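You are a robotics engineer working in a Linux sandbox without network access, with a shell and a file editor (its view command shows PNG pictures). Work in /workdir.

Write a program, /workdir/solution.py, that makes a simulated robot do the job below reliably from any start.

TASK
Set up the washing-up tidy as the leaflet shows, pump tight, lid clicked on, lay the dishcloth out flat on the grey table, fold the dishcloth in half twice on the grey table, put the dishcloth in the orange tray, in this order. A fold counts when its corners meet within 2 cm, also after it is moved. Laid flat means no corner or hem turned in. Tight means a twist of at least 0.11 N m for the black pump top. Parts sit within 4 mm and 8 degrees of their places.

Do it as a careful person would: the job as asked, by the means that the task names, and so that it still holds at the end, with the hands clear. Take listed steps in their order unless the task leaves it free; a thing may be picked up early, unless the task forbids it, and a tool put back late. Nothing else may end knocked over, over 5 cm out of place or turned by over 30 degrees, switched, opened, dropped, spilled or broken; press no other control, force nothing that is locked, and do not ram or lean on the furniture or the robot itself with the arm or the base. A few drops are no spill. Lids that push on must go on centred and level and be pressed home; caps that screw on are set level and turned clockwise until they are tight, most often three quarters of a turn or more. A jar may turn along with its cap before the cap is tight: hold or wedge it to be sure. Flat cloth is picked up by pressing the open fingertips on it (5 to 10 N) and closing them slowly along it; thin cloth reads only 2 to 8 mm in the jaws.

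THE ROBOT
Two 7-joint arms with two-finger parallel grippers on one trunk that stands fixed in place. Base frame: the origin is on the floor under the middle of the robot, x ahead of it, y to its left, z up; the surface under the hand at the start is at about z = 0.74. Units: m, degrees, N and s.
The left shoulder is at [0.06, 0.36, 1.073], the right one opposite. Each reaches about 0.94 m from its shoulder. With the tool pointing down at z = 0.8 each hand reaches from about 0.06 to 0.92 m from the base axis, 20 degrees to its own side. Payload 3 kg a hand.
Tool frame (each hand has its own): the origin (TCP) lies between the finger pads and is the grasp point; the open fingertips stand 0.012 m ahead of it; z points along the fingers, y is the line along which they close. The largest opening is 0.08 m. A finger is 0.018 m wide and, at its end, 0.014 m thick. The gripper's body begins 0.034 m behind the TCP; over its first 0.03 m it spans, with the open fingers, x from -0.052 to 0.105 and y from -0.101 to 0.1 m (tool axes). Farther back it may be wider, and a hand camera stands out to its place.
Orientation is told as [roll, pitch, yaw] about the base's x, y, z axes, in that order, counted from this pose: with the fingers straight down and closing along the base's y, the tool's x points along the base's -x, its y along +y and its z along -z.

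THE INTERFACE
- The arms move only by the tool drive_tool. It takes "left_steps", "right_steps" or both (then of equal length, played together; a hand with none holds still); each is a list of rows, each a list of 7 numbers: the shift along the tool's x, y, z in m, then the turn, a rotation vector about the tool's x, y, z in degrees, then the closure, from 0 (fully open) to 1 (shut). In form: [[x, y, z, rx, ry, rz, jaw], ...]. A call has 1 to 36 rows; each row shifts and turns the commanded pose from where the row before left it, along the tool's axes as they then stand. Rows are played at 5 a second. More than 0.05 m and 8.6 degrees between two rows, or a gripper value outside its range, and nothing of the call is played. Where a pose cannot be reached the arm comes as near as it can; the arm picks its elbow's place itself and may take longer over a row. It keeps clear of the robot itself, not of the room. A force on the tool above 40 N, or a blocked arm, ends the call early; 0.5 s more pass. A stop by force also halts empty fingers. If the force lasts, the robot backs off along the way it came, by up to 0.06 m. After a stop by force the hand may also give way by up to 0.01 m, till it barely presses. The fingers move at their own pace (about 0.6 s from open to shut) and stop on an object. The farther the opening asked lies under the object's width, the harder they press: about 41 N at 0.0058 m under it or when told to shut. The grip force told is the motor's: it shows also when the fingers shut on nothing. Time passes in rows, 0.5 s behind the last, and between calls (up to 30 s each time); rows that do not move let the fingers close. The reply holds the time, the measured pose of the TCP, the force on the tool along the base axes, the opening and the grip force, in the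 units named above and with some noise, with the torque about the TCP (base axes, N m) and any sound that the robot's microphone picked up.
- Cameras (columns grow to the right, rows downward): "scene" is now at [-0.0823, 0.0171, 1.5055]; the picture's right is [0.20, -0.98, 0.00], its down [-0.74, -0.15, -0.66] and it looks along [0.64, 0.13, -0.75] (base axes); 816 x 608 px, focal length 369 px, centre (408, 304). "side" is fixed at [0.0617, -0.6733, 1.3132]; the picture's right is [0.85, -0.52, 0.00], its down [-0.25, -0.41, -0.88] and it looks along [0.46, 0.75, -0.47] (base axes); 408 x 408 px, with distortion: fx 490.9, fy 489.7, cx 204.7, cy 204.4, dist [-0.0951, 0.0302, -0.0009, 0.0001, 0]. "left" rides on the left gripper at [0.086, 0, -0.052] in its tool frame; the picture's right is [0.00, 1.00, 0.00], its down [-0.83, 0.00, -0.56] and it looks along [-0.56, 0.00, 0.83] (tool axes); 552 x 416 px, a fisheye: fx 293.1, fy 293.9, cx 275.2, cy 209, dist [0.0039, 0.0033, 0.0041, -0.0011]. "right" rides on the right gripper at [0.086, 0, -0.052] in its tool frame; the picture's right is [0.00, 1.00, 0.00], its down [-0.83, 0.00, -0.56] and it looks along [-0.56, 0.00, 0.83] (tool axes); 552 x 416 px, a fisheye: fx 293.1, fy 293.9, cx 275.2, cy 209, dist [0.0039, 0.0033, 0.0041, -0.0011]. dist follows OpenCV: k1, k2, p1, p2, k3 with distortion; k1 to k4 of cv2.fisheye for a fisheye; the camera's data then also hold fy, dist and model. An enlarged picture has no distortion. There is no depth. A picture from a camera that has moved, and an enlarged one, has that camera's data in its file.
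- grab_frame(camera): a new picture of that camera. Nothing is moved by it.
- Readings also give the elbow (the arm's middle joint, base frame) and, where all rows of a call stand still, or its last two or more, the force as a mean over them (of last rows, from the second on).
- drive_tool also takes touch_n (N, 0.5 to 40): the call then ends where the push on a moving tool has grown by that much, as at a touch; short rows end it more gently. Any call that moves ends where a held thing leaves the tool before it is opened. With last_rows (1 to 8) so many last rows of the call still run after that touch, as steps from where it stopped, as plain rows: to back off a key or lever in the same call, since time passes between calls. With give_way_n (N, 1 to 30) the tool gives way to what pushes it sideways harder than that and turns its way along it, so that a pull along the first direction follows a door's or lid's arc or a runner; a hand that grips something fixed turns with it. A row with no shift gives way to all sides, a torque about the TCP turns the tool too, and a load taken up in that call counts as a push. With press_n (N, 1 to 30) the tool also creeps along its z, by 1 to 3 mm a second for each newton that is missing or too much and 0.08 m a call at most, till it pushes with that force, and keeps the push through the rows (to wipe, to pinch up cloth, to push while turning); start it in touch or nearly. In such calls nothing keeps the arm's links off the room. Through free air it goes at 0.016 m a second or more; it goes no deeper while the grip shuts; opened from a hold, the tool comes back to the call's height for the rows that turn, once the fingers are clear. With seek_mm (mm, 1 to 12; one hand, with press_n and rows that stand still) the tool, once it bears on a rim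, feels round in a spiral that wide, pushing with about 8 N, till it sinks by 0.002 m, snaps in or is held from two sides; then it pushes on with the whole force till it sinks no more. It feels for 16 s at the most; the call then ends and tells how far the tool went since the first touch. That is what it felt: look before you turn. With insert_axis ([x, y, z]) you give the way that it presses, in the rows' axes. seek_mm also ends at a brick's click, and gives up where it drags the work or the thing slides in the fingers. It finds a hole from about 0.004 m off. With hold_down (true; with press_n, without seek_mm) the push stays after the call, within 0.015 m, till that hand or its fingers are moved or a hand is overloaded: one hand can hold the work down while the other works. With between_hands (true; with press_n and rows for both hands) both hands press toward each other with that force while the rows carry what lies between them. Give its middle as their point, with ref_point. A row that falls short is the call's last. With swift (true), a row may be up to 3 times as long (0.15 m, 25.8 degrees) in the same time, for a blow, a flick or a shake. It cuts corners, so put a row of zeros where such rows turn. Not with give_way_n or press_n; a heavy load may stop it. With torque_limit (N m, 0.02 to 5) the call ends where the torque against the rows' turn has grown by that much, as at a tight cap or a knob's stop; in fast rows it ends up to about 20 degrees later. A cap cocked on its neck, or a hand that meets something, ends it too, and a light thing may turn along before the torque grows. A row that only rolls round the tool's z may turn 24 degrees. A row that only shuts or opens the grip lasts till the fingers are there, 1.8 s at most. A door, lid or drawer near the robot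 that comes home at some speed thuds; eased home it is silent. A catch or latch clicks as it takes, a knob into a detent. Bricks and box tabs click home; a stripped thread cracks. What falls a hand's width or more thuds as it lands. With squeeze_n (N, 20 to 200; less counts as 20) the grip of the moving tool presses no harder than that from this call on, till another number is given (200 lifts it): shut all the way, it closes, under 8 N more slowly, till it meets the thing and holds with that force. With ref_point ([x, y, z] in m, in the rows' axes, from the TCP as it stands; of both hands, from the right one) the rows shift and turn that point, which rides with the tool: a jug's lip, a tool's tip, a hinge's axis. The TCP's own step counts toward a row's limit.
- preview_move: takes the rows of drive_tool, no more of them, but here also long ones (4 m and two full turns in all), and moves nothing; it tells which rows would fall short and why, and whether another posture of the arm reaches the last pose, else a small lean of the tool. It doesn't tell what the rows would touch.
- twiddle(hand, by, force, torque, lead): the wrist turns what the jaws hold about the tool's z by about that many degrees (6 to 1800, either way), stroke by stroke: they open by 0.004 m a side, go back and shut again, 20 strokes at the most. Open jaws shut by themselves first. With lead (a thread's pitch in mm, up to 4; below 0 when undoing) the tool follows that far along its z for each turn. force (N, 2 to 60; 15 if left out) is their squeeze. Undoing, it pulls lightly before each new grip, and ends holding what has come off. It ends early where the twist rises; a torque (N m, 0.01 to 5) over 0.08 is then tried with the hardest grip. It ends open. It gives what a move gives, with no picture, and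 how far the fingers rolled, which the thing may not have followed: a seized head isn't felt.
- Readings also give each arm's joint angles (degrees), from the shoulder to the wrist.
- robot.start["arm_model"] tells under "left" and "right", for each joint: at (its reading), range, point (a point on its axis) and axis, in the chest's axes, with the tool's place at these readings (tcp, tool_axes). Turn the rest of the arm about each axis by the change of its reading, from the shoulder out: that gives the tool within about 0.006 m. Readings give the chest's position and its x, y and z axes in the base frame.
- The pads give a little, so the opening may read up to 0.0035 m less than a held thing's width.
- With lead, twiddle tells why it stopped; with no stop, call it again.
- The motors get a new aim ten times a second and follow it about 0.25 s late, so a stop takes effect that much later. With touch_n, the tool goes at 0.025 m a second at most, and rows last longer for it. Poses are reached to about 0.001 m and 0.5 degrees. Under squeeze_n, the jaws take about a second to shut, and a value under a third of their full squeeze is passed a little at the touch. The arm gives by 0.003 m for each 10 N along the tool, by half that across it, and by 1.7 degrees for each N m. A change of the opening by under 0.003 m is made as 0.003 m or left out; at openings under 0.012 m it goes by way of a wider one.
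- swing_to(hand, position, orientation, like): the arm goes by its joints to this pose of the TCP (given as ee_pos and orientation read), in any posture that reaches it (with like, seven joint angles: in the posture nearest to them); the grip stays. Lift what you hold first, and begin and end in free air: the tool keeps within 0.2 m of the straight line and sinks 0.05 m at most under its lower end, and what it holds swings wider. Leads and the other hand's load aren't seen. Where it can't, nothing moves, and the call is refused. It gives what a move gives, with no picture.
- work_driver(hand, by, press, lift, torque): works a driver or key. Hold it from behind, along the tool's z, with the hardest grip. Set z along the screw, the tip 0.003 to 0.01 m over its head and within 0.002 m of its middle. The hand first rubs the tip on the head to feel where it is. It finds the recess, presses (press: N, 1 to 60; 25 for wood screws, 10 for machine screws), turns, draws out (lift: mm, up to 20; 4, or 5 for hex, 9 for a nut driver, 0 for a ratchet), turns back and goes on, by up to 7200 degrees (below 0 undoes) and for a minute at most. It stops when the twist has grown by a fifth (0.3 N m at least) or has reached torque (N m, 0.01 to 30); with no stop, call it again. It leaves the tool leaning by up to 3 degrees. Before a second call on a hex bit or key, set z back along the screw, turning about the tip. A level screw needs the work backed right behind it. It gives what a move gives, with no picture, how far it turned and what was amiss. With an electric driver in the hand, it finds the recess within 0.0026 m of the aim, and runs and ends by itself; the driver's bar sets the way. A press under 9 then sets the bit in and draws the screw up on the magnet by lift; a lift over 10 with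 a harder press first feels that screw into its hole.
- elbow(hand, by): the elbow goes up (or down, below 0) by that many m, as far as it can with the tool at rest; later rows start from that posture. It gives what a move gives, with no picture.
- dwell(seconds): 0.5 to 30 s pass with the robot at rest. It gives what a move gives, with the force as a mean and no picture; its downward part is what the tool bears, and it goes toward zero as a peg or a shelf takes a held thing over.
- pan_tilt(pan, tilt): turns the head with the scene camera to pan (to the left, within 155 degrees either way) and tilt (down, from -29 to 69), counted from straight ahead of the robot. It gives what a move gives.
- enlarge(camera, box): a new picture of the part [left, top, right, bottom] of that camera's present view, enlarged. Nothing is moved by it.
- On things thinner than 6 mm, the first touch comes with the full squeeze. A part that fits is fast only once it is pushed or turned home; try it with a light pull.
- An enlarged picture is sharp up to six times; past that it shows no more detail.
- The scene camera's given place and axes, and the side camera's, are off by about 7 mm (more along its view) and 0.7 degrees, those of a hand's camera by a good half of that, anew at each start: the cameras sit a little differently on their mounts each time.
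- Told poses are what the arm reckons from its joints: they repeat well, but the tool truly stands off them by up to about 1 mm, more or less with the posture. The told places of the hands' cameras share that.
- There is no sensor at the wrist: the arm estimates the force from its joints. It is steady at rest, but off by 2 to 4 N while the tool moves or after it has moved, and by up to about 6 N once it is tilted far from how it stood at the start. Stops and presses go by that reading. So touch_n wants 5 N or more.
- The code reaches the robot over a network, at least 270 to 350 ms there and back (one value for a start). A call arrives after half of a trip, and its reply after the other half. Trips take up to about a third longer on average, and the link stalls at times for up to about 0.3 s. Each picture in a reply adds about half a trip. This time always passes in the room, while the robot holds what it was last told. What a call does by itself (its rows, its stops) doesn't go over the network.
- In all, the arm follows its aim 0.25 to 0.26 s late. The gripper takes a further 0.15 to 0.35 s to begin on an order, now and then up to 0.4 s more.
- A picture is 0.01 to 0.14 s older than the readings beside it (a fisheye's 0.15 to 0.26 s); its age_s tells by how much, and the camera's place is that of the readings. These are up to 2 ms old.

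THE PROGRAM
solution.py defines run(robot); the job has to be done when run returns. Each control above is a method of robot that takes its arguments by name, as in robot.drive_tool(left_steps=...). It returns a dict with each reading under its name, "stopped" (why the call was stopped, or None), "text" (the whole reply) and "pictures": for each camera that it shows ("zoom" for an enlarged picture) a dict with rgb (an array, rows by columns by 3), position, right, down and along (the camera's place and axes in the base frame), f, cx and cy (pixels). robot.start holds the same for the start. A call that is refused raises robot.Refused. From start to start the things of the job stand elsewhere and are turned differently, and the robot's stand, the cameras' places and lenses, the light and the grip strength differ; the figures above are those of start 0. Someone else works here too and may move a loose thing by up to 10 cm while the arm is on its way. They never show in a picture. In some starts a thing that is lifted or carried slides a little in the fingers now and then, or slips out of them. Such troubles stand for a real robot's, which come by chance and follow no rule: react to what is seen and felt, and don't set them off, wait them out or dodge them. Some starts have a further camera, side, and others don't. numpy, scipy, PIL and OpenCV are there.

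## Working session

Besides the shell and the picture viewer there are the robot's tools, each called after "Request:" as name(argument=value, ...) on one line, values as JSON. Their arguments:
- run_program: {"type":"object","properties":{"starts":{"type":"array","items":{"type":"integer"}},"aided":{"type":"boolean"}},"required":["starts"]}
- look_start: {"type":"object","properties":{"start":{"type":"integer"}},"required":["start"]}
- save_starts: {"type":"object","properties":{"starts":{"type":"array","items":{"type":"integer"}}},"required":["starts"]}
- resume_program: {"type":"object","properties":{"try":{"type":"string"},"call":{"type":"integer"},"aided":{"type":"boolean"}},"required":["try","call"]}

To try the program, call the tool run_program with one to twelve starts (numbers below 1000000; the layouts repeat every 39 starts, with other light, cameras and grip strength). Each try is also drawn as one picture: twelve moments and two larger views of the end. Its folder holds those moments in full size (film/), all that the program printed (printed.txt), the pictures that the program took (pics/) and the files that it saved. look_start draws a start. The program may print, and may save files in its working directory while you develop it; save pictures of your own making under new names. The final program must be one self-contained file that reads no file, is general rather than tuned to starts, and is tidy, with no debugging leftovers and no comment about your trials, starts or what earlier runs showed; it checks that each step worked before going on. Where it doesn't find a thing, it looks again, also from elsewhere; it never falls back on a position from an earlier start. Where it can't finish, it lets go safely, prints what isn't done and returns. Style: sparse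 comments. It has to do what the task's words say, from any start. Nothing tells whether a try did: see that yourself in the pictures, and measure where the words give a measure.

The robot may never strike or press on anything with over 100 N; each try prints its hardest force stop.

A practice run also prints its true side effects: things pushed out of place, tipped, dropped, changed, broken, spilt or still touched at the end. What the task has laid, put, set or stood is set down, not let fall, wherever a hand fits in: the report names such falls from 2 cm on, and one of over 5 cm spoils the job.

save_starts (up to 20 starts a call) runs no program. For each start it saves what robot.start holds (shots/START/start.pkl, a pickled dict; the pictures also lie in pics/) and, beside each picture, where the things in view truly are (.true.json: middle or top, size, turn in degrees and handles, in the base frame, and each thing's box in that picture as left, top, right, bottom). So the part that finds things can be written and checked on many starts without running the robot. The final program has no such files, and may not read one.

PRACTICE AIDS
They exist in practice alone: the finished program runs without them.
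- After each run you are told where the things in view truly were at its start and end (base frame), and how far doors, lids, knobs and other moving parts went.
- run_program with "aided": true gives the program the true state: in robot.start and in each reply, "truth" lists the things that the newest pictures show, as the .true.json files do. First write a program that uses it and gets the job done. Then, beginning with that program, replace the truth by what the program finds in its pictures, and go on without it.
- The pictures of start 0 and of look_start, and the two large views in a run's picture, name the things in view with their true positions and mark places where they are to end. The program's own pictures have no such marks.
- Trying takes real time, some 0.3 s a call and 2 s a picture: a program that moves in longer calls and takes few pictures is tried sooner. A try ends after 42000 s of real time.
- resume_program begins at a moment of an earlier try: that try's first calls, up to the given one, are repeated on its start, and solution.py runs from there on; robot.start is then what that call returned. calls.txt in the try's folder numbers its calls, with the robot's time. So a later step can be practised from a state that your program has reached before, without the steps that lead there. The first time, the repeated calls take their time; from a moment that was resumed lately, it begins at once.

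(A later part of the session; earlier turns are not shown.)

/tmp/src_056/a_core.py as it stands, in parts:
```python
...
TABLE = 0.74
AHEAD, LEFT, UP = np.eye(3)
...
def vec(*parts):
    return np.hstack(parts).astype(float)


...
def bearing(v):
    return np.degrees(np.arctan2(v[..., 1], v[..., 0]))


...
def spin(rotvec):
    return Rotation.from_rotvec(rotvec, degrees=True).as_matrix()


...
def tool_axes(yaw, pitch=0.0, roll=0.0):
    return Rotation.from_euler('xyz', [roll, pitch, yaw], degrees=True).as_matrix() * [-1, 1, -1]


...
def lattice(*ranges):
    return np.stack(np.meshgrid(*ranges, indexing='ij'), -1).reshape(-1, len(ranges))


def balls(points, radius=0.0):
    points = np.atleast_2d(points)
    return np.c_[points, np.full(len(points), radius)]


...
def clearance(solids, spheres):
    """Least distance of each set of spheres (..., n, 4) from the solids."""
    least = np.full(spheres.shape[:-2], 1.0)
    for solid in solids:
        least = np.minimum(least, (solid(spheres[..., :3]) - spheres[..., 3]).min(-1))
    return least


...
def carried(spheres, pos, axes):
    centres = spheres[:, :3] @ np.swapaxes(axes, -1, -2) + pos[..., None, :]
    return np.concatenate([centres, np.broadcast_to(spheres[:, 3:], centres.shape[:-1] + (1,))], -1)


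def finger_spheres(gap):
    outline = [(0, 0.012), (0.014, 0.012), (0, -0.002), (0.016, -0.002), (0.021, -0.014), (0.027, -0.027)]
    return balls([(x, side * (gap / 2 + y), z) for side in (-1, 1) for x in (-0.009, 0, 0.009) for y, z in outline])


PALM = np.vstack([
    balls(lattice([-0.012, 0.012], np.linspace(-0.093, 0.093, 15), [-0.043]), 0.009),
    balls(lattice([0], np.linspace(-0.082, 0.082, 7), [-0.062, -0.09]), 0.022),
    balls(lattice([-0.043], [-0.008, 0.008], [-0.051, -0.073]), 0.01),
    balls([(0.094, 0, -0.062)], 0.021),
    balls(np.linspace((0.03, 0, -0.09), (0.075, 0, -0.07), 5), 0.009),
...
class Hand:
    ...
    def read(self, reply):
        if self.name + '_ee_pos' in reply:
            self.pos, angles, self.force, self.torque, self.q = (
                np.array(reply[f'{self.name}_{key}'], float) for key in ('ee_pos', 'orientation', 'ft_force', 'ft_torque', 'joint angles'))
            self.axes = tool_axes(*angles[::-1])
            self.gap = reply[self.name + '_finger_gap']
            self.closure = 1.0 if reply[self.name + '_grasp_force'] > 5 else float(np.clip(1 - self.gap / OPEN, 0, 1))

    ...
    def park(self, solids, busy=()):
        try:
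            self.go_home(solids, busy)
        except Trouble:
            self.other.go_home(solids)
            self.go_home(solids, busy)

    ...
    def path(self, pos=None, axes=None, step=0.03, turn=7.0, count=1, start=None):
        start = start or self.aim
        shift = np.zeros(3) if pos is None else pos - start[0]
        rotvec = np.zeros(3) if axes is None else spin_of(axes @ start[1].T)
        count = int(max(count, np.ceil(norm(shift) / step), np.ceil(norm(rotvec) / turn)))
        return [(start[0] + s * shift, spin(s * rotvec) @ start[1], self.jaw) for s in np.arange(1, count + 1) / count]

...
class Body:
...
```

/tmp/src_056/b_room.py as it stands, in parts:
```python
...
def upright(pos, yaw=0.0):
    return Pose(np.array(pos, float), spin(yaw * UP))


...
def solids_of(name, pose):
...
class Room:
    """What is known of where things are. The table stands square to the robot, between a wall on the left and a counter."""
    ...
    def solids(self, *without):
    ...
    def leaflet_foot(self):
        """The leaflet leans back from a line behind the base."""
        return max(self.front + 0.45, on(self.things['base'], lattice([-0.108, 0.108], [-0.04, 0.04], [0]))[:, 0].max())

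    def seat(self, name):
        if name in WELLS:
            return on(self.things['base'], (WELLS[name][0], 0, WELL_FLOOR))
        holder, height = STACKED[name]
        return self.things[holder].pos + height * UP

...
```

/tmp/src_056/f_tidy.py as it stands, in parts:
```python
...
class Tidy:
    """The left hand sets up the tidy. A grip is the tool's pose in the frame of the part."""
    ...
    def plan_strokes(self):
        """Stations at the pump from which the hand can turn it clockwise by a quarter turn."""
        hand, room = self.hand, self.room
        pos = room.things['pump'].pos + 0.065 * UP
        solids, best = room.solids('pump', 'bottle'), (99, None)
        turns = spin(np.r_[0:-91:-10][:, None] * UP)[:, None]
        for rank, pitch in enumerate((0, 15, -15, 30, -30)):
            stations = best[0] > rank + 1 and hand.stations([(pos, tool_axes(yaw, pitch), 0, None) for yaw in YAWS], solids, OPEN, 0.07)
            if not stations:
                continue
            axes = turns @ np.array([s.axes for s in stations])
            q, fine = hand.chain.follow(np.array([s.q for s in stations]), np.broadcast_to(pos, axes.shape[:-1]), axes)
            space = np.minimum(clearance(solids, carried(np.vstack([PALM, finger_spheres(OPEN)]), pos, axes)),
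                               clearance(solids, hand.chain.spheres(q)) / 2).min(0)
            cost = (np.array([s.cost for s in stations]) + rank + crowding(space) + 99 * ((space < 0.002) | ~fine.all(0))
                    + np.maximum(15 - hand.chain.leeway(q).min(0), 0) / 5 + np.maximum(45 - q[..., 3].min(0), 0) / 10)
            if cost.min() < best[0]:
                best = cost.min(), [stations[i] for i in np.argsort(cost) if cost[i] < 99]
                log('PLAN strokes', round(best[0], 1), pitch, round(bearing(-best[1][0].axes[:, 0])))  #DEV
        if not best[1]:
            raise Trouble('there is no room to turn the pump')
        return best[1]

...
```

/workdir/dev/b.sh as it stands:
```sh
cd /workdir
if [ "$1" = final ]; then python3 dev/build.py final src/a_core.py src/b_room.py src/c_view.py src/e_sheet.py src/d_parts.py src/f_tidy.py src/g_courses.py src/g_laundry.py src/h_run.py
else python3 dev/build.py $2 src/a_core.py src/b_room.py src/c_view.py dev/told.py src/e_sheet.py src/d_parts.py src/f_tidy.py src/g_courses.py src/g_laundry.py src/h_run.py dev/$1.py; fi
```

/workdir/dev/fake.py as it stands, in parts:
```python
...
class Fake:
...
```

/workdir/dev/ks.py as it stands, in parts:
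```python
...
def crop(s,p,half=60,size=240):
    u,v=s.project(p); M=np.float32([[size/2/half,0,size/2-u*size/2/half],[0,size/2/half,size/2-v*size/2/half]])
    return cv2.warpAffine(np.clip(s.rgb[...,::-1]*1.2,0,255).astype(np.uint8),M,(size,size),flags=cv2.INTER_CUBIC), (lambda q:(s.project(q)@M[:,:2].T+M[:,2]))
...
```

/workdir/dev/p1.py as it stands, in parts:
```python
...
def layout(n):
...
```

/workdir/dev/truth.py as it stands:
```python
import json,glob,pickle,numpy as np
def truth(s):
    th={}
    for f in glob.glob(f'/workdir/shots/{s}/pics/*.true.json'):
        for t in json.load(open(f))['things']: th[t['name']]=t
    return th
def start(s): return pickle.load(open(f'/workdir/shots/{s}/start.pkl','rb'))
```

```bash
cd /workdir; cat src/g_courses.py; cat dev/r_mix.py
```

```text
# ---------------------------------------------------------------- courses for one hand or both

# A way is a list of marks; the jaws close along the bearing `closing`, and `pace` is the length of a row.
Mark = namedtuple('Mark', 'pos closing tilt gap pace')
Step = namedtuple('Step', 'pos axes gap pace')
Course = namedtuple('Course', 'cost steps tag station hulls', defaults=[None] * 3)
AWKWARD = 19


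def steps_of(hand, way, flip, lean=0.0):
    """The fingertips tilt toward the closing bearing and lean to its left; high up, they also lean to keep the wrist in easy reach."""
    pos, closing, tilt, gap, pace = (np.array(column, float) for column in zip(*way))
    ahead, height = heading(closing), pos[:, 2] - TABLE
    axes = spin(tilt[:, None] * np.cross(ahead, UP)) @ spin((lean * ahead.T).T) @ spin((closing + flip)[:, None] * UP) @ tool_axes(0)
    wrist = pos - 0.207 * axes[..., 2] - hand.chain.points[0]
    far = np.clip(norm(wrist) - 0.755, 0, 0.1) * np.clip((height - 0.05) / 0.05, 0, 1)
    near = np.clip(0.28 - wrist[:, 0], 0, 0.11) * np.clip((height - 0.08) / 0.12, 0, 1)
    ease = far[:, None] * unit(np.cross(wrist, UP)) + near[:, None] * LEFT
    return list(map(Step, pos, spin(300 * ease * (gap == 0)[:, None]) @ axes, gap, pace))


def refined(pos, axes):
    """Paths (first index) with poses put in so that no step is long, and where the given poses now are."""
    more, given = [(pos[0], axes[0])], [0]
    for i in range(len(pos) - 1):
        shift, turn = pos[i + 1] - pos[i], spin_of(axes[i + 1] @ np.swapaxes(axes[i], -1, -2))
        count = int(np.ceil(max(norm(shift).max() / 0.05, norm(turn).max() / 12) - 0.001))
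        more += [(pos[i] + n / count * shift, spin(n / count * turn) @ axes[i]) for n in range(1, count + 1)]
        given.append(len(more) - 1)
    return *map(np.array, zip(*more)), np.array(given)


class Crew:
    """Chooses among courses and plays them. A plan gives a course for each hand that takes part."""

    def __init__(self, body, room):
        self.body, self.room, self.hands = body, room, (body.left, body.right)

    def rank(self, hand, courses, without, from_here=False):
        """The courses that the arm follows best, each with the room that it takes at its steps, and their costs."""
        level, *solids = self.room.solids('cloth', *without)
        options = [(c.steps[0].pos, c.steps[0].axes, c.cost, n) for n, c in enumerate(courses)]
        if from_here:
            stations = [Station(cost, hand.pos, hand.axes, hand.pos, hand.q, None, n) for *_, cost, n in options]
        else:
            stations = hand.stations(options, [level] + solids, courses[0].steps[0].gap, 0.05, alone=True, keep=len(options))
        if not stations:
            raise Trouble(f'the {hand.name} hand cannot get there')
        poses = [[(s.above, s.axes)] + courses[s.tag].steps for s in stations]
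        pos, axes, given = refined(*(np.array([[pose[i] for pose in row] for row in poses]).swapaxes(0, 1) for i in range(2)))
        q, fine = hand.chain.follow(np.array([s.q for s in stations]), pos, axes)
        bears = (pos[..., 2] < TABLE + 0.015) & (pos[..., 0] > self.room.front + 0.04)
        cost = (np.array([s.cost for s in stations]) + np.maximum(20 - hand.chain.leeway(q).min(0), 0) / 10
                + 300 * (bears * hand.chain.unsteadiness(q)).max(0) ** 2 + np.maximum(50 - q[..., 3].min(0), 0) / 6
                + np.maximum(10 - np.abs(q[..., 5]).min(0), 0) / 3 + 40 * ~fine.all(0))
        order = np.argsort(cost)
        keep = order[np.sort(np.unique([stations[i].tag for i in order], return_index=True)[1])][:48]
        q, pos, axes = q[:, keep], pos[:, keep], axes[:, keep]
        table = box(vec(self.room.front + 0.5, 0, TABLE - 0.1), (1, 2, 0.2))
        fingers = np.array([carried(finger_spheres(step.gap), pos[i], axes[i]) for step, i in zip(courses[0].steps, given[1:])])
        room = np.vstack([clearance(solids + [table], hand.chain.spheres(q)) / 2, clearance(solids + [table], carried(PALM, pos, axes)),
                          clearance(solids, fingers)]).min(0)
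        ranked = [courses[stations[i].tag]._replace(station=stations[i], hulls=hulls) for i, hulls in zip(keep, hand.hull(q[given]).swapaxes(0, 1))]
        return ranked, cost[keep] + crowding(room) + 40 * (room < 0.003)

    def together(self, courses, from_here=False):
        """The cheapest plan for both hands, from a function that lists a hand's courses."""
        (lefts, left_costs), (rights, right_costs) = (self.rank(hand, courses(hand), (), from_here) for hand in self.hands)
        right_hulls = np.array([course.hulls for course in rights])
        apart = np.array([separation(course.hulls, right_hulls).min(1) for course in lefts])
        costs = left_costs[:, None] + right_costs + crowding(apart / 2) + 40 * (apart < 0.004)
        i, j = np.unravel_index(costs.argmin(), costs.shape)
        log('   PLAN both %.1f' % costs[i, j], lefts[i].tag, rights[j].tag, 'apart %.3f' % apart[i, j])  #DEV
        if costs[i, j] > AWKWARD:
            raise Trouble('the hands cannot do that together')
        return dict(zip(self.hands, (lefts[i], rights[j])))

    def alone(self, courses, *without, hands=None):
        best = AWKWARD, None
        for hand in hands or self.hands:
            try:
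                ranked, costs = self.rank(hand, courses(hand), without)
            except Trouble:
                continue
            if costs.min() < best[0]:
                best = costs.min(), {hand: ranked[costs.argmin()]}
        if not best[1]:
            raise Trouble('neither hand can do that')
        log('   PLAN %s %.1f' % (next(iter(best[1])).name, best[0]), next(iter(best[1].values())).tag)  #DEV
        return best[1]

    def arrive(self, plan):
        """The hands come one after the other, a little wide of their places, and then to their first steps."""
        self.body.play({hand: [(*hand.aim, 1 - course.steps[0].gap / OPEN)] for hand, course in plan.items()})
        middle, hands = np.mean([course.station.pos for course in plan.values()], 0), list(plan)[::-1]
        hands[0].other.park(self.room.solids(), [cluster(plan[hands[0]].hulls.reshape(-1, 4))] if len(plan) == 1 else [])
        for hand in hands:
            station = plan[hand].station
            places = station.above + np.array([0.04, 0.08, 0.12, 0.16])[:, None] * (unit(at_height(station.pos - middle, 0)) + UP / 2)
            postures, fine = hand.chain.follow(station.q, places, [station.axes] * len(places))
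            fine &= clearance(self.room.solids(), hand.hull(postures)) > 0.01
            hand.swing([station._replace(above=p, q=q) for p, q in zip(places[fine], postures[fine])] + [station], self.room.solids())
        self.play({hand: [c.steps[0]._replace(pos=c.station.above), c.steps[0]] for hand, c in plan.items()})

    def play(self, steps, **options):
        """Gives whether a touch has ended the steps; where the cloth slips out or a step is out of reach, they go on."""
        paths = {hand: [(*hand.aim, hand.jaw)] for hand in steps}
        for goals in zip(*steps.values()):
            goals = dict(zip(steps, goals))
            count = max(max(len(hand.path(goal.pos, goal.axes, goal.pace, 8.0, start=paths[hand][-1])),
                            abs(OPEN * (1 - paths[hand][-1][2]) - goal.gap) / (2 * goal.pace)) for hand, goal in goals.items())
            for hand, goal in goals.items():
                poses = hand.path(goal.pos, goal.axes, 1, 180, round(count), paths[hand][-1])
                jaws = np.linspace(paths[hand][-1][2], 1 - goal.gap / OPEN, len(poses) + 1)[1:]
                paths[hand] += [(pos, axes, jaw) for (pos, axes, _), jaw in zip(poses, jaws)]
        stopped = self.body.play({hand: path[1:] for hand, path in paths.items()}, **options)['stopped'] or ''
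        if 'left the tool' in stopped or 'out of reach' in stopped:
            log('   SLIP' if 'left the' in stopped else '   SHORT')  #DEV
            for hand in steps:
                hand.jaw = 1.0 if 'left the tool' in stopped else hand.jaw
            done = 1 + np.argmin([norm(step.pos - hand.pos) + 10 * abs(step.gap - OPEN * (1 - hand.jaw)) for step in steps[hand]])
            return done < len(steps[hand]) and self.play({hand: rest[done:] for hand, rest in steps.items()}, **options)
        if stopped and 'touch_n' not in options:
            raise Trouble('a hand was stopped: ' + stopped)
        return bool(stopped)

    def perform(self, plan, first, last=None, **options):
        return self.play({hand: course.steps[first:last] for hand, course in plan.items()}, **options)

    def bear(self, plan, force, last):
        """Goes down to the second step till each hand bears with about that force, and on to the last step at that height."""
        rest = {hand: hand.force[2] for hand in plan}
        sinks = {hand: 0.7 * GIVE * force - 0.009 * norm(hand.axes[:2, 2]) for hand in plan}
        lowered = lambda hand, steps: [step._replace(pos=step.pos - sinks[hand] * UP) for step in steps]
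        for _ in range(4):
            self.play({hand: lowered(hand, course.steps[1:2] * 2) for hand, course in plan.items()})
            missing = {hand: force - (hand.force[2] - rest[hand] + (hand.pos[2] - hand.aim.pos[2]) / GIVE) / 2 for hand in plan}
            if max(map(abs, missing.values())) < 0.3 * force + 0.5:
                break
            sinks = {hand: sinks[hand] + GIVE * missing[hand] for hand in plan}
        self.play({hand: lowered(hand, course.steps[2:last]) for hand, course in plan.items()})

    def check_grip(self, plan, least, most):
        """Backs out unless the jaws of each hand are between these openings."""
        if any(hand.gap > most for hand in plan):
            self.body.play({hand: hand.path(count=3) for hand in plan})
        log('   HELD', [hand.gap for hand in plan])  #DEV
        if not all(least < hand.gap < most for hand in plan):
            self.back_out(plan)
            raise Trouble('the grip has missed')

    def back_out(self, plan):
        self.play({hand: [c.steps[0]._replace(pos=pos) for pos in (hand.pos, c.steps[0].pos, c.station.above)] for hand, c in plan.items()})
_look = Eyes.look
def look(self, wide=False):
    got = {}
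    call = self.body.call
    def spy(control, **a):
        got['r'] = call(control, **a); return got['r']
    self.body.call = spy
    try: sight = _look(self, wide)
    finally: del self.body.call
    if _LOG.get('keep') and 'runs' in os.getcwd():
        p = dict(got['r']['pictures']['left' if wide else 'zoom']); p['rgb'] = cv2.imencode('.png', np.asarray(p['rgb'], np.uint8))[1]
        with open('sights.pkl', 'ab') as f:
            pickle.dump(dict(tag=_LOG['keep'], n=_LOG['n'], wide=wide, picture=p, holder=self.hand.axes, tcp=self.hand.pos, gap=self.hand.gap, mount=self.mount, grey=self.grey,
                             truth={NAMES.get(k, k): v for k, v in _LOG['truth'].items()}, things={k: tuple(v) for k, v in self.room.things.items()},
                             edges=(self.room.front, self.room.wall), fitted=list(self.room.fitted), load=self.hand.load), f)
    return sight
Eyes.look = look
def topple(tidy, name, grip, origin, random):
    hand, room = tidy.hand, tidy.room
    solids, options = room.solids()[1:], []
    for k in range(150):
        yaw = random.uniform(0, 360); foot = origin.pos + random.normal(0, 0.02 + k / 3000, 3) * (1, 1, 0)
        if foot[0] < room.front + 0.09 or clearance(solids, spheres_of(name, toppled(name, foot + ROUND[name][-1][-1] / 2 * heading(yaw), yaw))) < 0.008: continue
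        for roll in range(0, 360, 90):
            pose = Pose(at_height(foot, TABLE + ROUND[name][0][0] * np.sin(np.radians(55))), spin(yaw * UP) @ spin([0, 55, 0]) @ spin(roll * UP))
            options.append((*tool_on(pose, grip), k / 50, yaw))
    station = hand.swing(hand.stations(options, room.solids(), OPEN, 0.1), room.solids())
    tidy.lower(station.pos, 0.008); hand.set_gap(OPEN); tidy.origin, hand.load = None, np.zeros((0, 4))
    hand.move(station.above)
    log('TOPPLED', name, 'toward', round(station.tag))
    return station.tag
_run, _pick = run, Tidy.pick
def pick(self, name, stations, width):
    origin = self.room.things[name]
    grip = _pick(self, name, stations, width)
    if name in _LOG.get('topple', []) and not lies(origin):
        _LOG['topple'].remove(name)
        topple(self, name, grip, origin, np.random.default_rng(start_no()))
        raise Trouble('toppled ' + name)
    return grip
Tidy.pick = pick
_move = Hand.move
def move(self, pos=None, axes=None, step=0.03, **options):
    tidy = _LOG.get('tidy')
    if tidy and step == 0.02 and tidy.origin and len(self.load) and self.side > 0:
        name = next(n for n in PARTS if n not in tidy.room.things)
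        if name in _LOG['drop']:
            _LOG['drop'].remove(name); random = _LOG['random']; room = tidy.room
            own = np.vstack([PALM, finger_spheres(OPEN)])
            for k in range(200):
                tilt = spin(random.uniform(0, 12) * heading(random.uniform(0, 360))) @ self.aim.axes
                if k == 0: swing = random.uniform() < 0.5
                top = self.aim.pos + (RISE if swing else random.uniform(0.07, RISE)) * UP
                end = top + swing * random.uniform(0.3, 1) * at_height(room.seat(name) - top, 0)
                more = 0.04 * unit(end - top) if swing else 0.02 * UP
                if clearance(room.solids(), carried(np.vstack([own, self.load]), np.linspace(top, end + more, 12), tilt)).min() > 0.004: break
            else:
                tilt, end, more = self.aim.axes, top, 0.02 * UP
            _move(self, top, step=0.02); way = self.path(end, tilt, 0.02)
            way += [(p, a, 0.0) for p, a, _ in self.path(end + more, count=2, start=way[-1])]
            self.body.play({self: way + way[-1:] * 2}); self.set_gap(OPEN)
            log('DROPPED', name, 'in swing' if swing else 'in lift', end)
            raise Trouble('dropped ' + name)
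    return _move(self, pos, axes, step, **options)
Hand.move = move
_work = Tidy.work
def work(self):
    if _LOG.get('drop'): _LOG['tidy'] = self
    _work(self)
Tidy.work = work
_scoop = Laundry.scoop
def scoop(self, plan, least):
    _scoop(self, plan, least)
    self.body.call('grab_frame', camera='scene'); C = true_cloth()[0]; left = list(plan)[0]
    log('   SCOOPED', np.round(1000 * (C[np.argsort(C[:, 0])] - left.pos)).astype(int).tolist(), 'span %.0f' % (1000 * norm(left.pos - list(plan)[-1].pos)))
Laundry.scoop = scoop
def run(robot):
    n = start_no(); _LOG['keep'] = 'x'
    _LOG['cap'] = 3200; _LOG['cloth first'] = range(1000, 2000)
    if 2000 <= n < 3000:
        _LOG['topple'] = [['bottle', 'tin'], ['brush', 'tin'], ['bottle', 'brush']][n % 3]; Laundry.work = lambda self: None
    if 4000 <= n < 6000:
        _LOG['random'] = r = np.random.default_rng(n); Laundry.work = lambda self: None
        _LOG['drop'] = list(r.choice(list(PARTS), 4, replace=False, p=np.array([3, 2, 2, 3, 5, 0.3]) / 15.3)); log('WILL DROP', _LOG['drop'])
    if 1000 <= n < 2000: Tidy.work = lambda self: None
    try: _run(robot)
    except TimeoutError: log('FAILED cap'); print('cap')
    C, op, top = true_cloth()
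    print('corners apart %.0f mm, open %.2f' % (1000 * norm(C[:, None] - C).max(), op))
```

```bash
cd /workdir; cat dev/p1.py | head -70; cat dev/build.py; cat dev/h.sh
```

```text
"""Planning of all assembly steps on the saved layouts."""
import sys,time; sys.path.insert(0,'/workdir/dev')
from fake import *
from told import NAMES
def layout(n):
    T=truth(n); room=Room(); t=T['grey table']['top']; room.front=t[0]-0.357; room.wall=t[1]+0.459
    for k,t in T.items():
        name=NAMES.get(k)
        if k=='dishcloth': room.cloth=balls([vec(np.array(t['centre'][:2])+d,TABLE+.008) for d in lattice(*[np.arange(-.05,.051,.025)]*2)],.02)
        if name in(None,'leaflet'): continue
        c=np.array(t['centre'])
        if name!='pump': room.things[name]=upright(at_height(c,TABLE),t['yaw'])
        elif t['tilt']<20: room.things[name]=upright(c-.0085*heading(t['yaw']-90)-.045*UP,t['yaw']-90)
        else:
            y=t['yaw']-90+62.6*(t['tilt']>100); room.things[name]=lying(c+.014*heading(y)-.007*heading(y+90),y,1,t['tilt']>100)
    return room
if __name__=='__main__':
  for n in map(int,sys.argv[1:]):
    print('=====',n); f=Fake(n); body=Body(f); room=layout(n); job=Tidy(body,room,None); t0=time.time()
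    mod.trace=lambda *a:None
    body.right.park(room.solids()); body.left.park(room.solids())
    for name in list(PARTS)[:int(os.environ.get('N',6))]:
        try:
            h=body.left; st=job.plan(name)
            if not st and name=='pump':
                def pick(name,stations,width):
                    s=h.swing(stations,room.solids()); print('   end grip %.1f room %.4f'%(s.cost,s.room)); job.g=s.tag; room.things.pop(name); return s.tag
                class Ey:
                    def survey(s):
                        P=h.aim; room.things['pump']=Pose(P.pos-RISE*UP-P.axes@job.g.axes.T@job.g.pos,P.axes@job.g.axes.T)
                job.pick=pick; job.eyes=Ey(); job.lay_pump_free(); st=job.plan(name)
            if not st: raise Trouble('no plan')
            s=h.swing(st,room.solids()); grip=s.tag
            h.load=spheres_of(name,Pose(-grip.pos@grip.axes,grip.axes.T)); room.things.pop(name)
            h.swing(job.puts(name,grip),room.solids(),level=None if name=='pump' else 12)
        except Trouble as e: print('   !!!',name,e)
        h.load=np.zeros((0,4))
        room.things[name]=upright(room.seat(name),bearing(room.things['base'].axes[:,0])-90); room.fitted.append(name)
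        if name=='pump':
            try: h.swing(job.plan_strokes(),room.solids())
            except Trouble as e: print('   !!!',e)
    print('   cpu %.0f'%(time.time()-t0))
"""build.py [final] parts...: concatenates src parts into solution.py (or dev/mod.py with 'mod')."""
import sys,re
args=sys.argv[1:]
final='final' in args; mod='mod' in args
parts=[a for a in args if a not in('final','mod')]
out=[]
for i,p in enumerate(parts):
    s=open('/workdir/'+p).read().strip('\n')
    if final:
        s=re.sub(r'(?ms)^ *#DEV\{.*?#DEV\}\n?','',s)
        s='\n'.join(l for l in s.split('\n') if '#DEV' not in l).replace(' as e:',':')
    out.append(s)
    if i==0 and not final: out.append(open('/workdir/dev/devhead.py').read())
open('/workdir/dev/mod.py' if mod else '/workdir/solution.py','w').write('\n\n\n'.join(out)+'\n')
sh /workdir/dev/g.sh $1 | sed -E 's/\([-0-9 ]+\) \([-0-9 ]+\) \([-0-9 ]+\) \([-0-9 ]+\) \| //; s/the dishcloth does not slide to the edge of the table/NOSLIDE/; s/TURN OVER \[[^]]*\]/TURN/; s/0\.00([0-9])/\1/g; s/(flaws \[[^]]*\]) \[[^]]*\]/\1/; s/ +/ /g' | awk '{ if (NF<=7) {skip++; last=$0} else { if (skip>1) printf("(+%d) ",skip); else if (skip==1) printf("(+1) "); skip=0; print } }' | cut -c1-190
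```

```bash
cd /workdir; sh dev/b.sh r_mix mod; cat dev/fake.py | head -60; cat > dev/q1.py <<'E'
from p1 import *
mod.trace=lambda *a:None
knuckles = balls(lattice([-0.009, 0, 0.009], [-0.029, 0.029], [-0.012, -0.018, -0.024]), 0.004)
fingers = np.vstack([finger_spheres(gap) for gap in (0.034, 0.046, 0.058)] + [knuckles, PALM])
pump=upright(vec(0,0,0))
for pitch in (0,8,15,-15,22,30,-30):
  for z in (0.065,0.068):
    free = clearance(solids_of('pump', pump)[-1:], carried(fingers, vec(0,0,z), spin(np.arange(0, 360, 5)[:, None] * UP) @ tool_axes(0,pitch))) > 0.001
    print('%4d'%pitch,z,''.join('#.'[int(f)] for f in free))
f=Fake(14); body=Body(f); room=Room(); room.front,room.wall=0.391,0.549
room.things['base']=upright(vec(.773,.391,TABLE),-101); room.things['block']=upright(vec(.631,.394,TABLE),-93)
room.things['tray']=upright(vec(.652,-.168,TABLE),-82)
for n,p in dict(dish=(.486,.111),tin=(.578,.233),brush=(.474,.333),lid=(.556,.457)).items(): room.things[n]=upright(vec(p,TABLE))
for n in('bottle','pump'): room.things[n]=upright(room.seat(n))
job=Tidy(body,room,None); body.right.park(room.solids()); body.left.park(room.solids())
print(room.things['pump'].pos, room.leaflet_foot())
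st=job.plan_strokes()
E
cd dev; python3 q1.py
```

```text
"""Kinematic stand-in for the robot: only for catching coding errors and timing plans."""
import sys; sys.path.insert(0,'/workdir/dev')
import numpy as np, mod
from mod import *
from truth import truth, start
class Fake:
    class Refused(Exception): pass
    def __init__(s,n):
        s.start=dict(start(n)); s.T=truth(n); s.start['truth']=list(s.T.values()); s.b=Body(s); s.t=0; s.first=True
        s.q={h.name:h.q for h in (s.b.left,s.b.right)}; s.gap={'left':0.08,'right':0.08}
    def reply(s):
        r={'t':s.t,'stopped':None,'text':'','pictures':s.start['pictures']}
        for h in (s.b.left,s.b.right):
            p,a=h.chain.pose(s.q[h.name]); n=h.name
            r.update({n+'_ee_pos':p.round(4).tolist(),n+'_orientation':Rotation.from_matrix(a*[-1,1,-1]).as_euler('xyz',degrees=True).round(1).tolist(),n+'_ft_force':[0,0,0],n+'_ft_torque':[0,0,0],n+'_joint angles':s.q[n].round(1).tolist(),n+'_finger_gap':s.gap[n],n+'_grasp_force':0})
        return r
    def swing_to(s,hand,position,orientation,like): s.q[hand]=np.array(like); s.t+=2; return s.reply()
    def drive_tool(s,left_steps=None,right_steps=None,**kw):
        for h,rows in ((s.b.left,left_steps),(s.b.right,right_steps)):
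            if not rows: continue
            p,a=h.chain.pose(s.q[h.name])
            for r in rows:
                assert norm(np.array(r[:3]))<0.0501 and (norm(np.array(r[3:6]))<8.6 or abs(r[5])<24.01),r
                p=p+a@r[:3]; a=a@spin(r[3:6]); s.q[h.name]=h.chain.approach(s.q[h.name],p,a,3); s.gap[h.name]=0.08*(1-r[6])
        s.t+=0.8+0.2*len(left_steps or right_steps); return s.reply()
    def __getattr__(s,n): return lambda **kw: s.reply()
   0 0.065 ............#############.......................#############...........
   0 0.068 ............#############.......................#############...........
   8 0.065 ...........##############.......................##############..........
   8 0.068 ...........##############.......................##############..........
  15 0.065 ..........##############.........................##############.........
  15 0.068 ..........##############.........................##############.........
 -15 0.065 .............##############...................##############............
 -15 0.068 .............##############...................##############............
  22 0.065 .........##############...........................##############........
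  22 0.068 .........###############.........................###############........
  30 0.065 #######################...........................######################
  30 0.068 ########.##############...........................##############.#######
 -30 0.065 ..............#############################################.............
 -30 0.068 ..............##############.###############.##############.............
[0.78635663 0.4597139  0.786     ] 0.841
PLAN strokes 6.7 -15 130
PLAN strokes 4.4 30 -50
```

```bash
cd /workdir; python3 - <<'E'
p='src/f_tidy.py'; s=open(p).read()
s=s.replace("for rank, pitch in enumerate((0, 15, -15, 30, -30)):\n            stations = best[0] > rank + 1","for rank, pitch in enumerate((0, 12, -12, 22, -22)):\n            stations = best[0] > rank + 1")
open(p,'w').write(s)
E
sh dev/b.sh r_mix mod; cd dev; python3 q1.py | tail -4; python3 - <<'E'
import sys; sys.path.insert(0,'/workdir/dev')
from p1 import *
for n in range(20):
    r=layout(n); b=r.things['base']; print(n,'front %.3f wall %.3f base dx %.3f dy %.3f yaw %4.0f'%(r.front,r.wall,b.pos[0]-r.front,r.wall-b.pos[1],bearing(b.axes[:,0])),'leaflet',[ (np.round(t['centre'][0]-r.front,3),round(t['yaw'])) for k,t in truth(n).items() if 'leaflet' in k])
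E
nproc
```

```text
 -30 0.068 ..............##############.###############.##############.............
[0.78635663 0.4597139  0.786     ] 0.841
PLAN strokes 6.7 -12 130
PLAN strokes 5.4 22 -50
0 front 0.391 wall 0.599 base dx 0.346 dy 0.201 yaw   91 leaflet []
1 front 0.291 wall 0.549 base dx 0.348 dy 0.215 yaw  -78 leaflet []
2 front 0.291 wall 0.549 base dx 0.373 dy 0.210 yaw  -96 leaflet [(np.float64(0.58), -86)]
3 front 0.291 wall 0.549 base dx 0.307 dy 0.109 yaw   -4 leaflet [(np.float64(0.549), -90)]
4 front 0.391 wall 0.649 base dx 0.368 dy 0.200 yaw  121 leaflet []
5 front 0.341 wall 0.599 base dx 0.356 dy 0.266 yaw   71 leaflet []
6 front 0.341 wall 0.549 base dx 0.371 dy 0.256 yaw   89 leaflet []
7 front 0.341 wall 0.599 base dx 0.359 dy 0.235 yaw  -75 leaflet []
8 front 0.241 wall 0.599 base dx 0.341 dy 0.236 yaw  -89 leaflet []
9 front 0.391 wall 0.549 base dx 0.402 dy 0.190 yaw  101 leaflet []
10 front 0.291 wall 0.599 base dx 0.389 dy 0.186 yaw  -90 leaflet []
11 front 0.291 wall 0.549 base dx 0.318 dy 0.180 yaw  -91 leaflet []
12 front 0.441 wall 0.549 base dx 0.412 dy 0.225 yaw -102 leaflet []
13 front 0.341 wall 0.599 base dx 0.377 dy 0.207 yaw  -85 leaflet []
14 front 0.391 wall 0.549 base dx 0.377 dy 0.263 yaw  -75 leaflet []
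15 front 0.291 wall 0.549 base dx 0.367 dy 0.127 yaw   93 leaflet []
16 front 0.391 wall 0.599 base dx 0.351 dy 0.252 yaw  -70 leaflet []
17 front 0.291 wall 0.549 base dx 0.388 dy 0.153 yaw  104 leaflet []
18 front 0.291 wall 0.549 base dx 0.353 dy 0.254 yaw  -93 leaflet []
19 front 0.391 wall 0.599 base dx 0.359 dy 0.254 yaw -110 leaflet []
2
```

Request:
save_starts(starts=[20,21,22,23,24,25,26,27,28,29])

```text
shots/20: start.pkl, pics/000_scene.true.json, pics/000_right.true.json, pics/000_left.true.json, pics/000_side.true.json
shots/21: start.pkl, pics/000_scene.true.json, pics/000_right.true.json, pics/000_left.true.json, pics/000_side.true.json
shots/22: start.pkl, pics/000_scene.true.json, pics/000_right.true.json, pics/000_left.true.json, pics/000_side.true.json
shots/23: start.pkl, pics/000_scene.true.json, pics/000_right.true.json, pics/000_left.true.json, pics/000_side.true.json
shots/24: start.pkl, pics/000_scene.true.json, pics/000_right.true.json, pics/000_left.true.json, pics/000_side.true.json
shots/25: start.pkl, pics/000_scene.true.json, pics/000_right.true.json, pics/000_left.true.json, pics/000_side.true.json
shots/26: start.pkl, pics/000_scene.true.json, pics/000_right.true.json, pics/000_left.true.json, pics/000_side.true.json
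shots/27: start.pkl, pics/000_scene.true.json, pics/000_right.true.json, pics/000_left.true.json, pics/000_side.true.json
shots/28: start.pkl, pics/000_scene.true.json, pics/000_right.true.json, pics/000_left.true.json, pics/000_side.true.json
shots/29: start.pkl, pics/000_scene.true.json, pics/000_right.true.json, pics/000_left.true.json, pics/000_side.true.json
```

```bash
cd /workdir; cat dev/truth.py | head -40; cat dev/g.sh; awk '{print $1,$2,$4}' runs/057_start27/calls.txt | grep -v drive_tool | sed -n 1,75p | tr '\n' ';'; ls runs/057_start27/pics | grep png | head -40 | tr '\n' ' '
```

```text
import json,glob,pickle,numpy as np
def truth(s):
    th={}
    for f in glob.glob(f'/workdir/shots/{s}/pics/*.true.json'):
        for t in json.load(open(f))['things']: th[t['name']]=t
    return th
def start(s): return pickle.load(open(f'/workdir/shots/{s}/start.pkl','rb'))
grep -E 'CLOTH|TROUBLE|FAILED|TUG|SPREAD|SPAN|HELD|TURN OVER|SMOOTH|FOLD|STOW|SHAPE|flaws|SLIP|DRAG|STOP:.*(block|limit|leant)'${2:+"|$2"} /workdir/runs/$1/log.txt | sed -E 's/^CLOTH ([0-9]+) share ([0-9.]+) open [0-9.]+ top ([0-9]+)/@C\1 \2 h\3/; s/ max [0-9]+//; s/ +/ /g; s/\( /(/g; s/SPREAD score/SPR/; s/\x27//g; s/moved.*//; s/ sides//; s/\. / /g; s/ o\[.*STOP/ STOP/; s/TROUBLE/!!/' | cut -c1-110 | tr '\n' ' ' | tr '@' '\n'
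1 2.5 swing_to;2 5.1 swing_to;3 5.4 enlarge;4 7.1 swing_to;5 7.4 enlarge;6 10.1 swing_to;7 10.5 enlarge;8 15.5 swing_to;9 15.9 enlarge;10 40.1 swing_to;11 40.4 enlarge;12 42.3 swing_to;13 42.7 enlarge;15 49.0 swing_to;17 52.2 grab_frame;22 62.1 swing_to;23 62.4 grab_frame;30 74.9 grab_frame;32 78.8 swing_to;33 80.8 swing_to;35 83.9 grab_frame;40 94.1 swing_to;41 94.4 grab_frame;53 114.5 grab_frame;55 118.3 swing_to;58 122.5 grab_frame;60 125.8 grab_frame;123 244.2 grab_frame;125 247.6 grab_frame;140 278.3 grab_frame;142 281.7 grab_frame;149 293.0 grab_frame;151 296.3 grab_frame;170 337.5 grab_frame;172 340.9 grab_frame;178 352.7 swing_to;180 355.8 grab_frame;185 366.9 swing_to;186 369.6 swing_to;187 369.9 grab_frame;194 382.3 grab_frame;196 387.0 swing_to;197 388.9 swing_to;199 392.1 grab_frame;204 403.3 swing_to;205 405.2 swing_to;206 406.7 swing_to;207 407.0 grab_frame;214 420.1 grab_frame;216 424.8 swing_to;217 427.8 swing_to;218 429.5 swing_to;220 432.7 grab_frame;225 444.3 swing_to;226 447.1 swing_to;227 447.4 grab_frame;234 459.7 grab_frame;236 464.0 swing_to;238 467.1 grab_frame;243 478.3 swing_to;244 478.6 grab_frame;252 490.4 grab_frame;253 493.7 swing_to;254 494.0 enlarge;255 496.9 swing_to;256 497.2 enlarge;257 499.1 swing_to;258 499.4 enlarge;260 505.2 swing_to;261 508.2 swing_to;262 511.6 swing_to;267 524.6 swing_to;268 526.9 swing_to;269 528.6 swing_to;270 531.7 swing_to;000_left.png 000_right.png 000_scene.png 000_side.png 004_zoom.png 006_zoom.png 009_zoom.png 012_zoom.png 015_zoom.png 017_zoom.png 022_left.png 030_left.png 039_left.png 045_left.png 053_left.png 068_left.png 074_left.png 076_left.png 151_left.png 153_left.png 170_left.png 172_left.png 180_left.png 182_left.png 204_left.png 206_left.png 215_left.png 222_left.png 230_left.png 235_left.png 244_left.png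 252_left.png 258_left.png 268_left.png 275_left.png 280_left.png 286_left.png 294_left.png 297_zoom.png 299_zoom.png 
```

```bash
cd /workdir/dev; timeout 550 python3 p5.py 20 8 2>&1 | cut -c1-1200
```

```text
20 0.19 0.55 0.33 t 6 cpu 0 !!! neither hand can do that
20 0.19 0.55 0.275 t 6 cpu 0 !!! neither hand can do that
8 0.24 0.60 0.33 t 305 cpu 10 T | left 0.4 (-180,(0.066)) | both 14.5 (-90,(9,-2),0) (90,(-9,2),12) apart 0.010 |    inset 40 | M | F | left 0.3 (-150,(0.074)) | both 11.8 (-90,(0,-11),25) (90,(0,11),25) apart 0.020 |    inset 40 | F | both 11.5 (-90,(-9,-9),25) (90,(0,11),25) apart 0.008 |    inset 27 | S
8 0.24 0.60 0.275 t 137 cpu 4 T | left 0.4 (-180,(0.038)) | both 12.0 (-90,(9,-2),25) (90,(-9,2),25) apart 0.027 |    inset 40 | M | W | both 9.4 60 0 apart 0.087 | !!! end
```

```bash
cd /workdir; python3 - <<'E'
from PIL import Image
ims=[Image.open(f'runs/057_start27/pics/{n:03d}_left.png') for n in (151,153,170,172,180,182,204,206)]
W=Image.new('RGB',(4*400,2*400))
for i,im in enumerate(ims): W.paste(im.crop((176,60,376,260)).resize((400,400),Image.LANCZOS),(i%4*400,i//4*400))
W.save('/tmp/v.png')
E
```

```text
(no output)
```

View /tmp/v.png

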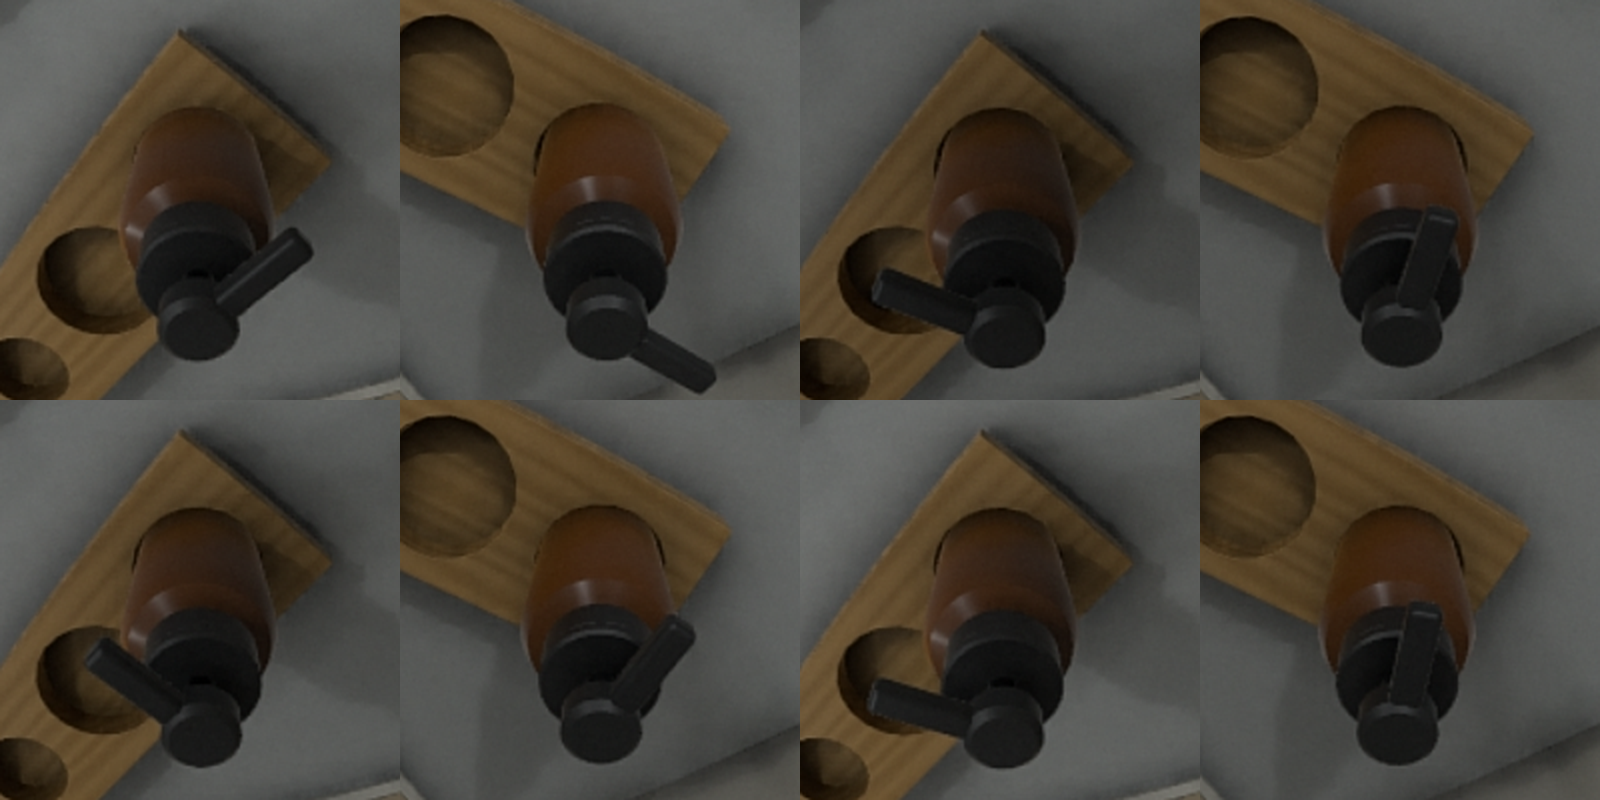

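```bash
cd /workdir; for f in runs/05[0-4]_start*/log.txt; do s=$(grep -a "spout off" $f | awk '{printf "%s ",$NF}'); [ -n "$s" ] && echo -n "$(basename $(dirname $f) | sed s/start//): $s| "; done | fold -w 220; echo; grep -a -B6 -A3 "spout off" runs/054_start316/log.txt | cut -c1-170 | tail -32; cat dev/told.py | head -50
```

```text
051_4056: -76 17 1 | 051_4060: -55 16 2 | 051_4061: 128 7 3 | 051_4063: 83 12 -2 | 051_4068: -177 18 1 | 051_4071: -96 17 -1 | 051_4073: -93 12 1 | 051_4096: -3 | 051_4098: 171 13 4 | 051_4110: 145 -31 13 1 | 052_273: -4
1 15 -4 | 052_275: -112 18 1 | 052_277: -100 14 1 | 052_279: -154 16 1 | 052_280: -20 17 -4 | 052_281: -63 16 -3 | 052_283: -15 12 1 | 052_285: -172 13 -1 | 052_286: -24 14 -1 | 052_288: 125 17 -2 | 052_290: -107 22 -5 1
5 | 052_292: 36 0 | 054_277: -93 12 1 | 054_313: -66 13 2 | 054_315: 174 14 -1 | 054_316: 10 0 | 054_317: -61 18 1 | 054_320: -62 15 0 | 054_321: -96 15 -2 | 054_323: -24 15 1 | 054_324: 12 -1 | 054_326: 89 10 -0 | 054_3
28: 97 11 1 | 054_330: -110 13 1 | 
  #131 t261.2 drive[2]  L[0.7971,0.39,0.9175] o[-0.1,0.0,-89.8] F[0.8,0.3,0.7] T[-0.05,0.16,0.15] g0.0800  
  #132 t-1.0 grab_ {'camera': 'left'}   
  #133 t264.5 drive[10]  L[0.7969,0.3904,0.9177] o[-0.1,0.1,-9.6] F[1.4,-0.5,0.3] T[-0.07,0.08,-0.07] g0.0800  
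  #134 t-1.0 grab_ {'camera': 'left'}   
   SEEN pump fit 1.20 at [0.7971 0.3901 0.782 ] yaw 41 moved [0.1 0.1] err [0.5 0.7] true yaw 128 tilt 0 foot 0.782
   SEEN base fit 0.91 at [0.7602 0.4504 0.74  ] yaw 120 moved [0.2 0. ] err [0.2 1.4] true yaw 121 tilt 0 foot 0.740
   spout off 10
  #135 t266.9 drive[3]  L[0.7973,0.3903,0.8473] o[-0.1,0.1,-9.8] F[0.1,-1.0,1.2] T[-0.01,0.09,-0.04] g0.0800  
  #136 t268.7 drive[1]  L[0.7971,0.3902,0.8472] o[-0.1,0.1,-9.8] F[0.1,-0.9,0.9] T[-0.03,0.09,-0.05] g0.0328  
  #137 t270.0 drive[2]  L[0.7972,0.3902,0.8472] o[-0.1,0.1,-19.7] F[-0.3,-0.9,0.6] T[-0.16,-0.01,0.03] g0.0328  
--
  #140 t276.0 drive[9]  L[0.7971,0.3905,0.9168] o[-0.1,0.2,-89.8] F[0.1,-0.3,0.3] T[-0.03,-0.04,-0.16] g0.0800  
  #141 t-1.0 grab_ {'camera': 'left'}   
  #142 t279.3 drive[10]  L[0.7975,0.3904,0.917] o[0.0,0.0,-9.7] F[-1.1,-0.5,1.2] T[0.06,-0.16,0.15] g0.0800  
  #143 t-1.0 grab_ {'camera': 'left'}   
   SEEN pump fit 1.18 at [0.7969 0.39   0.782 ] yaw 31 moved [-0.1 -0. ] err [0.3 1.3] true yaw 118 tilt 0 foot 0.782
   SEEN base fit 0.93 at [0.7599 0.4505 0.74  ] yaw 121 moved [-0.3  0.1] err [-0.1  1.5] true yaw 121 tilt 0 foot 0.740
   spout off 0
PLAN dish 2.6 0.0 0.029 room 0.0170 0.0081
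  #144 t282.2 drive[1]  L[0.7974,0.39,0.917] o[0.0,0.0,-10.0] F[-1.0,-0.9,0.9] T[0.11,-0.12,0.15] g0.0760  
  #145 t284.4 swing  L[0.6304,0.4482,0.9331] o[0.3,0.0,24.4] F[0.6,0.5,0.5] T[-0.1,0.17,0.02] g0.0760  
NAMES = {'tidy base': 'base', 'brown soap bottle': 'bottle', 'black pump top': 'pump', 'pump block': 'block', 'brush dish': 'dish',
         'round pot brush': 'brush', 'steel tin': 'tin', 'wooden tin lid': 'lid', 'orange tray': 'tray', 'tidy leaflet': 'leaflet'}


def told(name, pose, fit, guess=None):
    t = {NAMES.get(k): v for k, v in _LOG['truth'].items()}.get('base' if 'well' in name else name)
    s = '   SEEN %s fit %.2f at %s yaw %.0f' % (name, fit, pose.pos.round(4), bearing(pose.axes[:, 0 if pose.axes[2, 2] > 0.7 else 2]))
    if guess is not None: s += ' moved %s' % ((pose.pos - guess.pos)[:2] * 1000).round(1)
    if t:
        c = np.array(t['centre'])
        if 'well' in name: c = c + WELLS[name.split()[0]][0] * heading(t['yaw'])
        p = on(pose, (0.0085, 0, 0.045)) if name == 'pump' else pose.pos
        s += ' err %s true yaw %.0f tilt %.0f foot %.3f' % (((p - c)[:2] * 1000).round(1), t['yaw'], t['tilt'], t['foot_top_z'][0])
    log(s)


def true_cloth():
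    c = _LOG['truth'].get('dishcloth')
    return (np.array(c['own_corners']), c['lies_open'], c['top_z']) if c else (np.zeros((4, 3)), 0, 0)


def told_cloth(outline):
    C, op, top = true_cloth()
    _LOG['pic'] = _LOG.get('pic', 0) + 1
    D = norm(C[:, None] - C) * 1000
    log('CLOTH %d share %.2f open %.2f top %.0f' % (_LOG['pic'], outline.share, op, 1000 * (top - TABLE)), ' '.join('(%3.0f %4.0f %2.0f)' % tuple(q) for q in 1000 * (C - TABLE * UP)),
        '| %.0f %.0f %.0f %.0f max %.0f' % (D[0, 1], D[1, 2], D[2, 3], D[3, 0], D.max()), '' if outline.whole else 'CUT')
    if 'runs' not in os.getcwd(): return
    im = np.clip(outline.image[..., ::-1] * 1.3, 0, 255).astype(np.uint8).copy()
    px = lambda p: (int((outline.grid[0, 0, 1] - p[1]) * 1000), int((outline.grid[0, 0, 0] - p[0]) * 1000))
    if op:
        for i, c in enumerate(C): cv2.circle(im, px(c), 2, (0, 0, 255), -1); cv2.putText(im, str(i), px(c), 0, 0.6, (0, 255, 255))
    _LOG['im'], _LOG['px'] = im, px
    mark()


def mark(*points, text=''):
    if 'im' not in _LOG: return
    for p in points: cv2.circle(_LOG['im'], _LOG['px'](p), 9, (255, 0, 255), 2)
    if text: _LOG['line'] = (_LOG['pic'], _LOG['line'][1] + 1 if _LOG.get('line', (0,))[0] == _LOG['pic'] else 0); cv2.putText(_LOG['im'], text, (80, 520 - 26 * _LOG['line'][1]), 0, 0.8, (0, 255, 255), 2)
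    cv2.imwrite('top%02d.jpg' % _LOG['pic'], _LOG['im'][70:530, 70:530])


def told_offer(quad, count, goal):
    C = true_cloth()[0]
    near = [C[norm((C - q)[:, :2]).argmin()] for q in quad[:count]]
    log('   offer off', np.round((quad[:count, 0] - goal[0]) * 1000, 1), 'y %.0f' % (1000 * (quad[:count, 1].mean() - goal[1])), 'true - seen', [np.round((c - q) * 1000).tolist() for c, q in zip(near, quad)])
```

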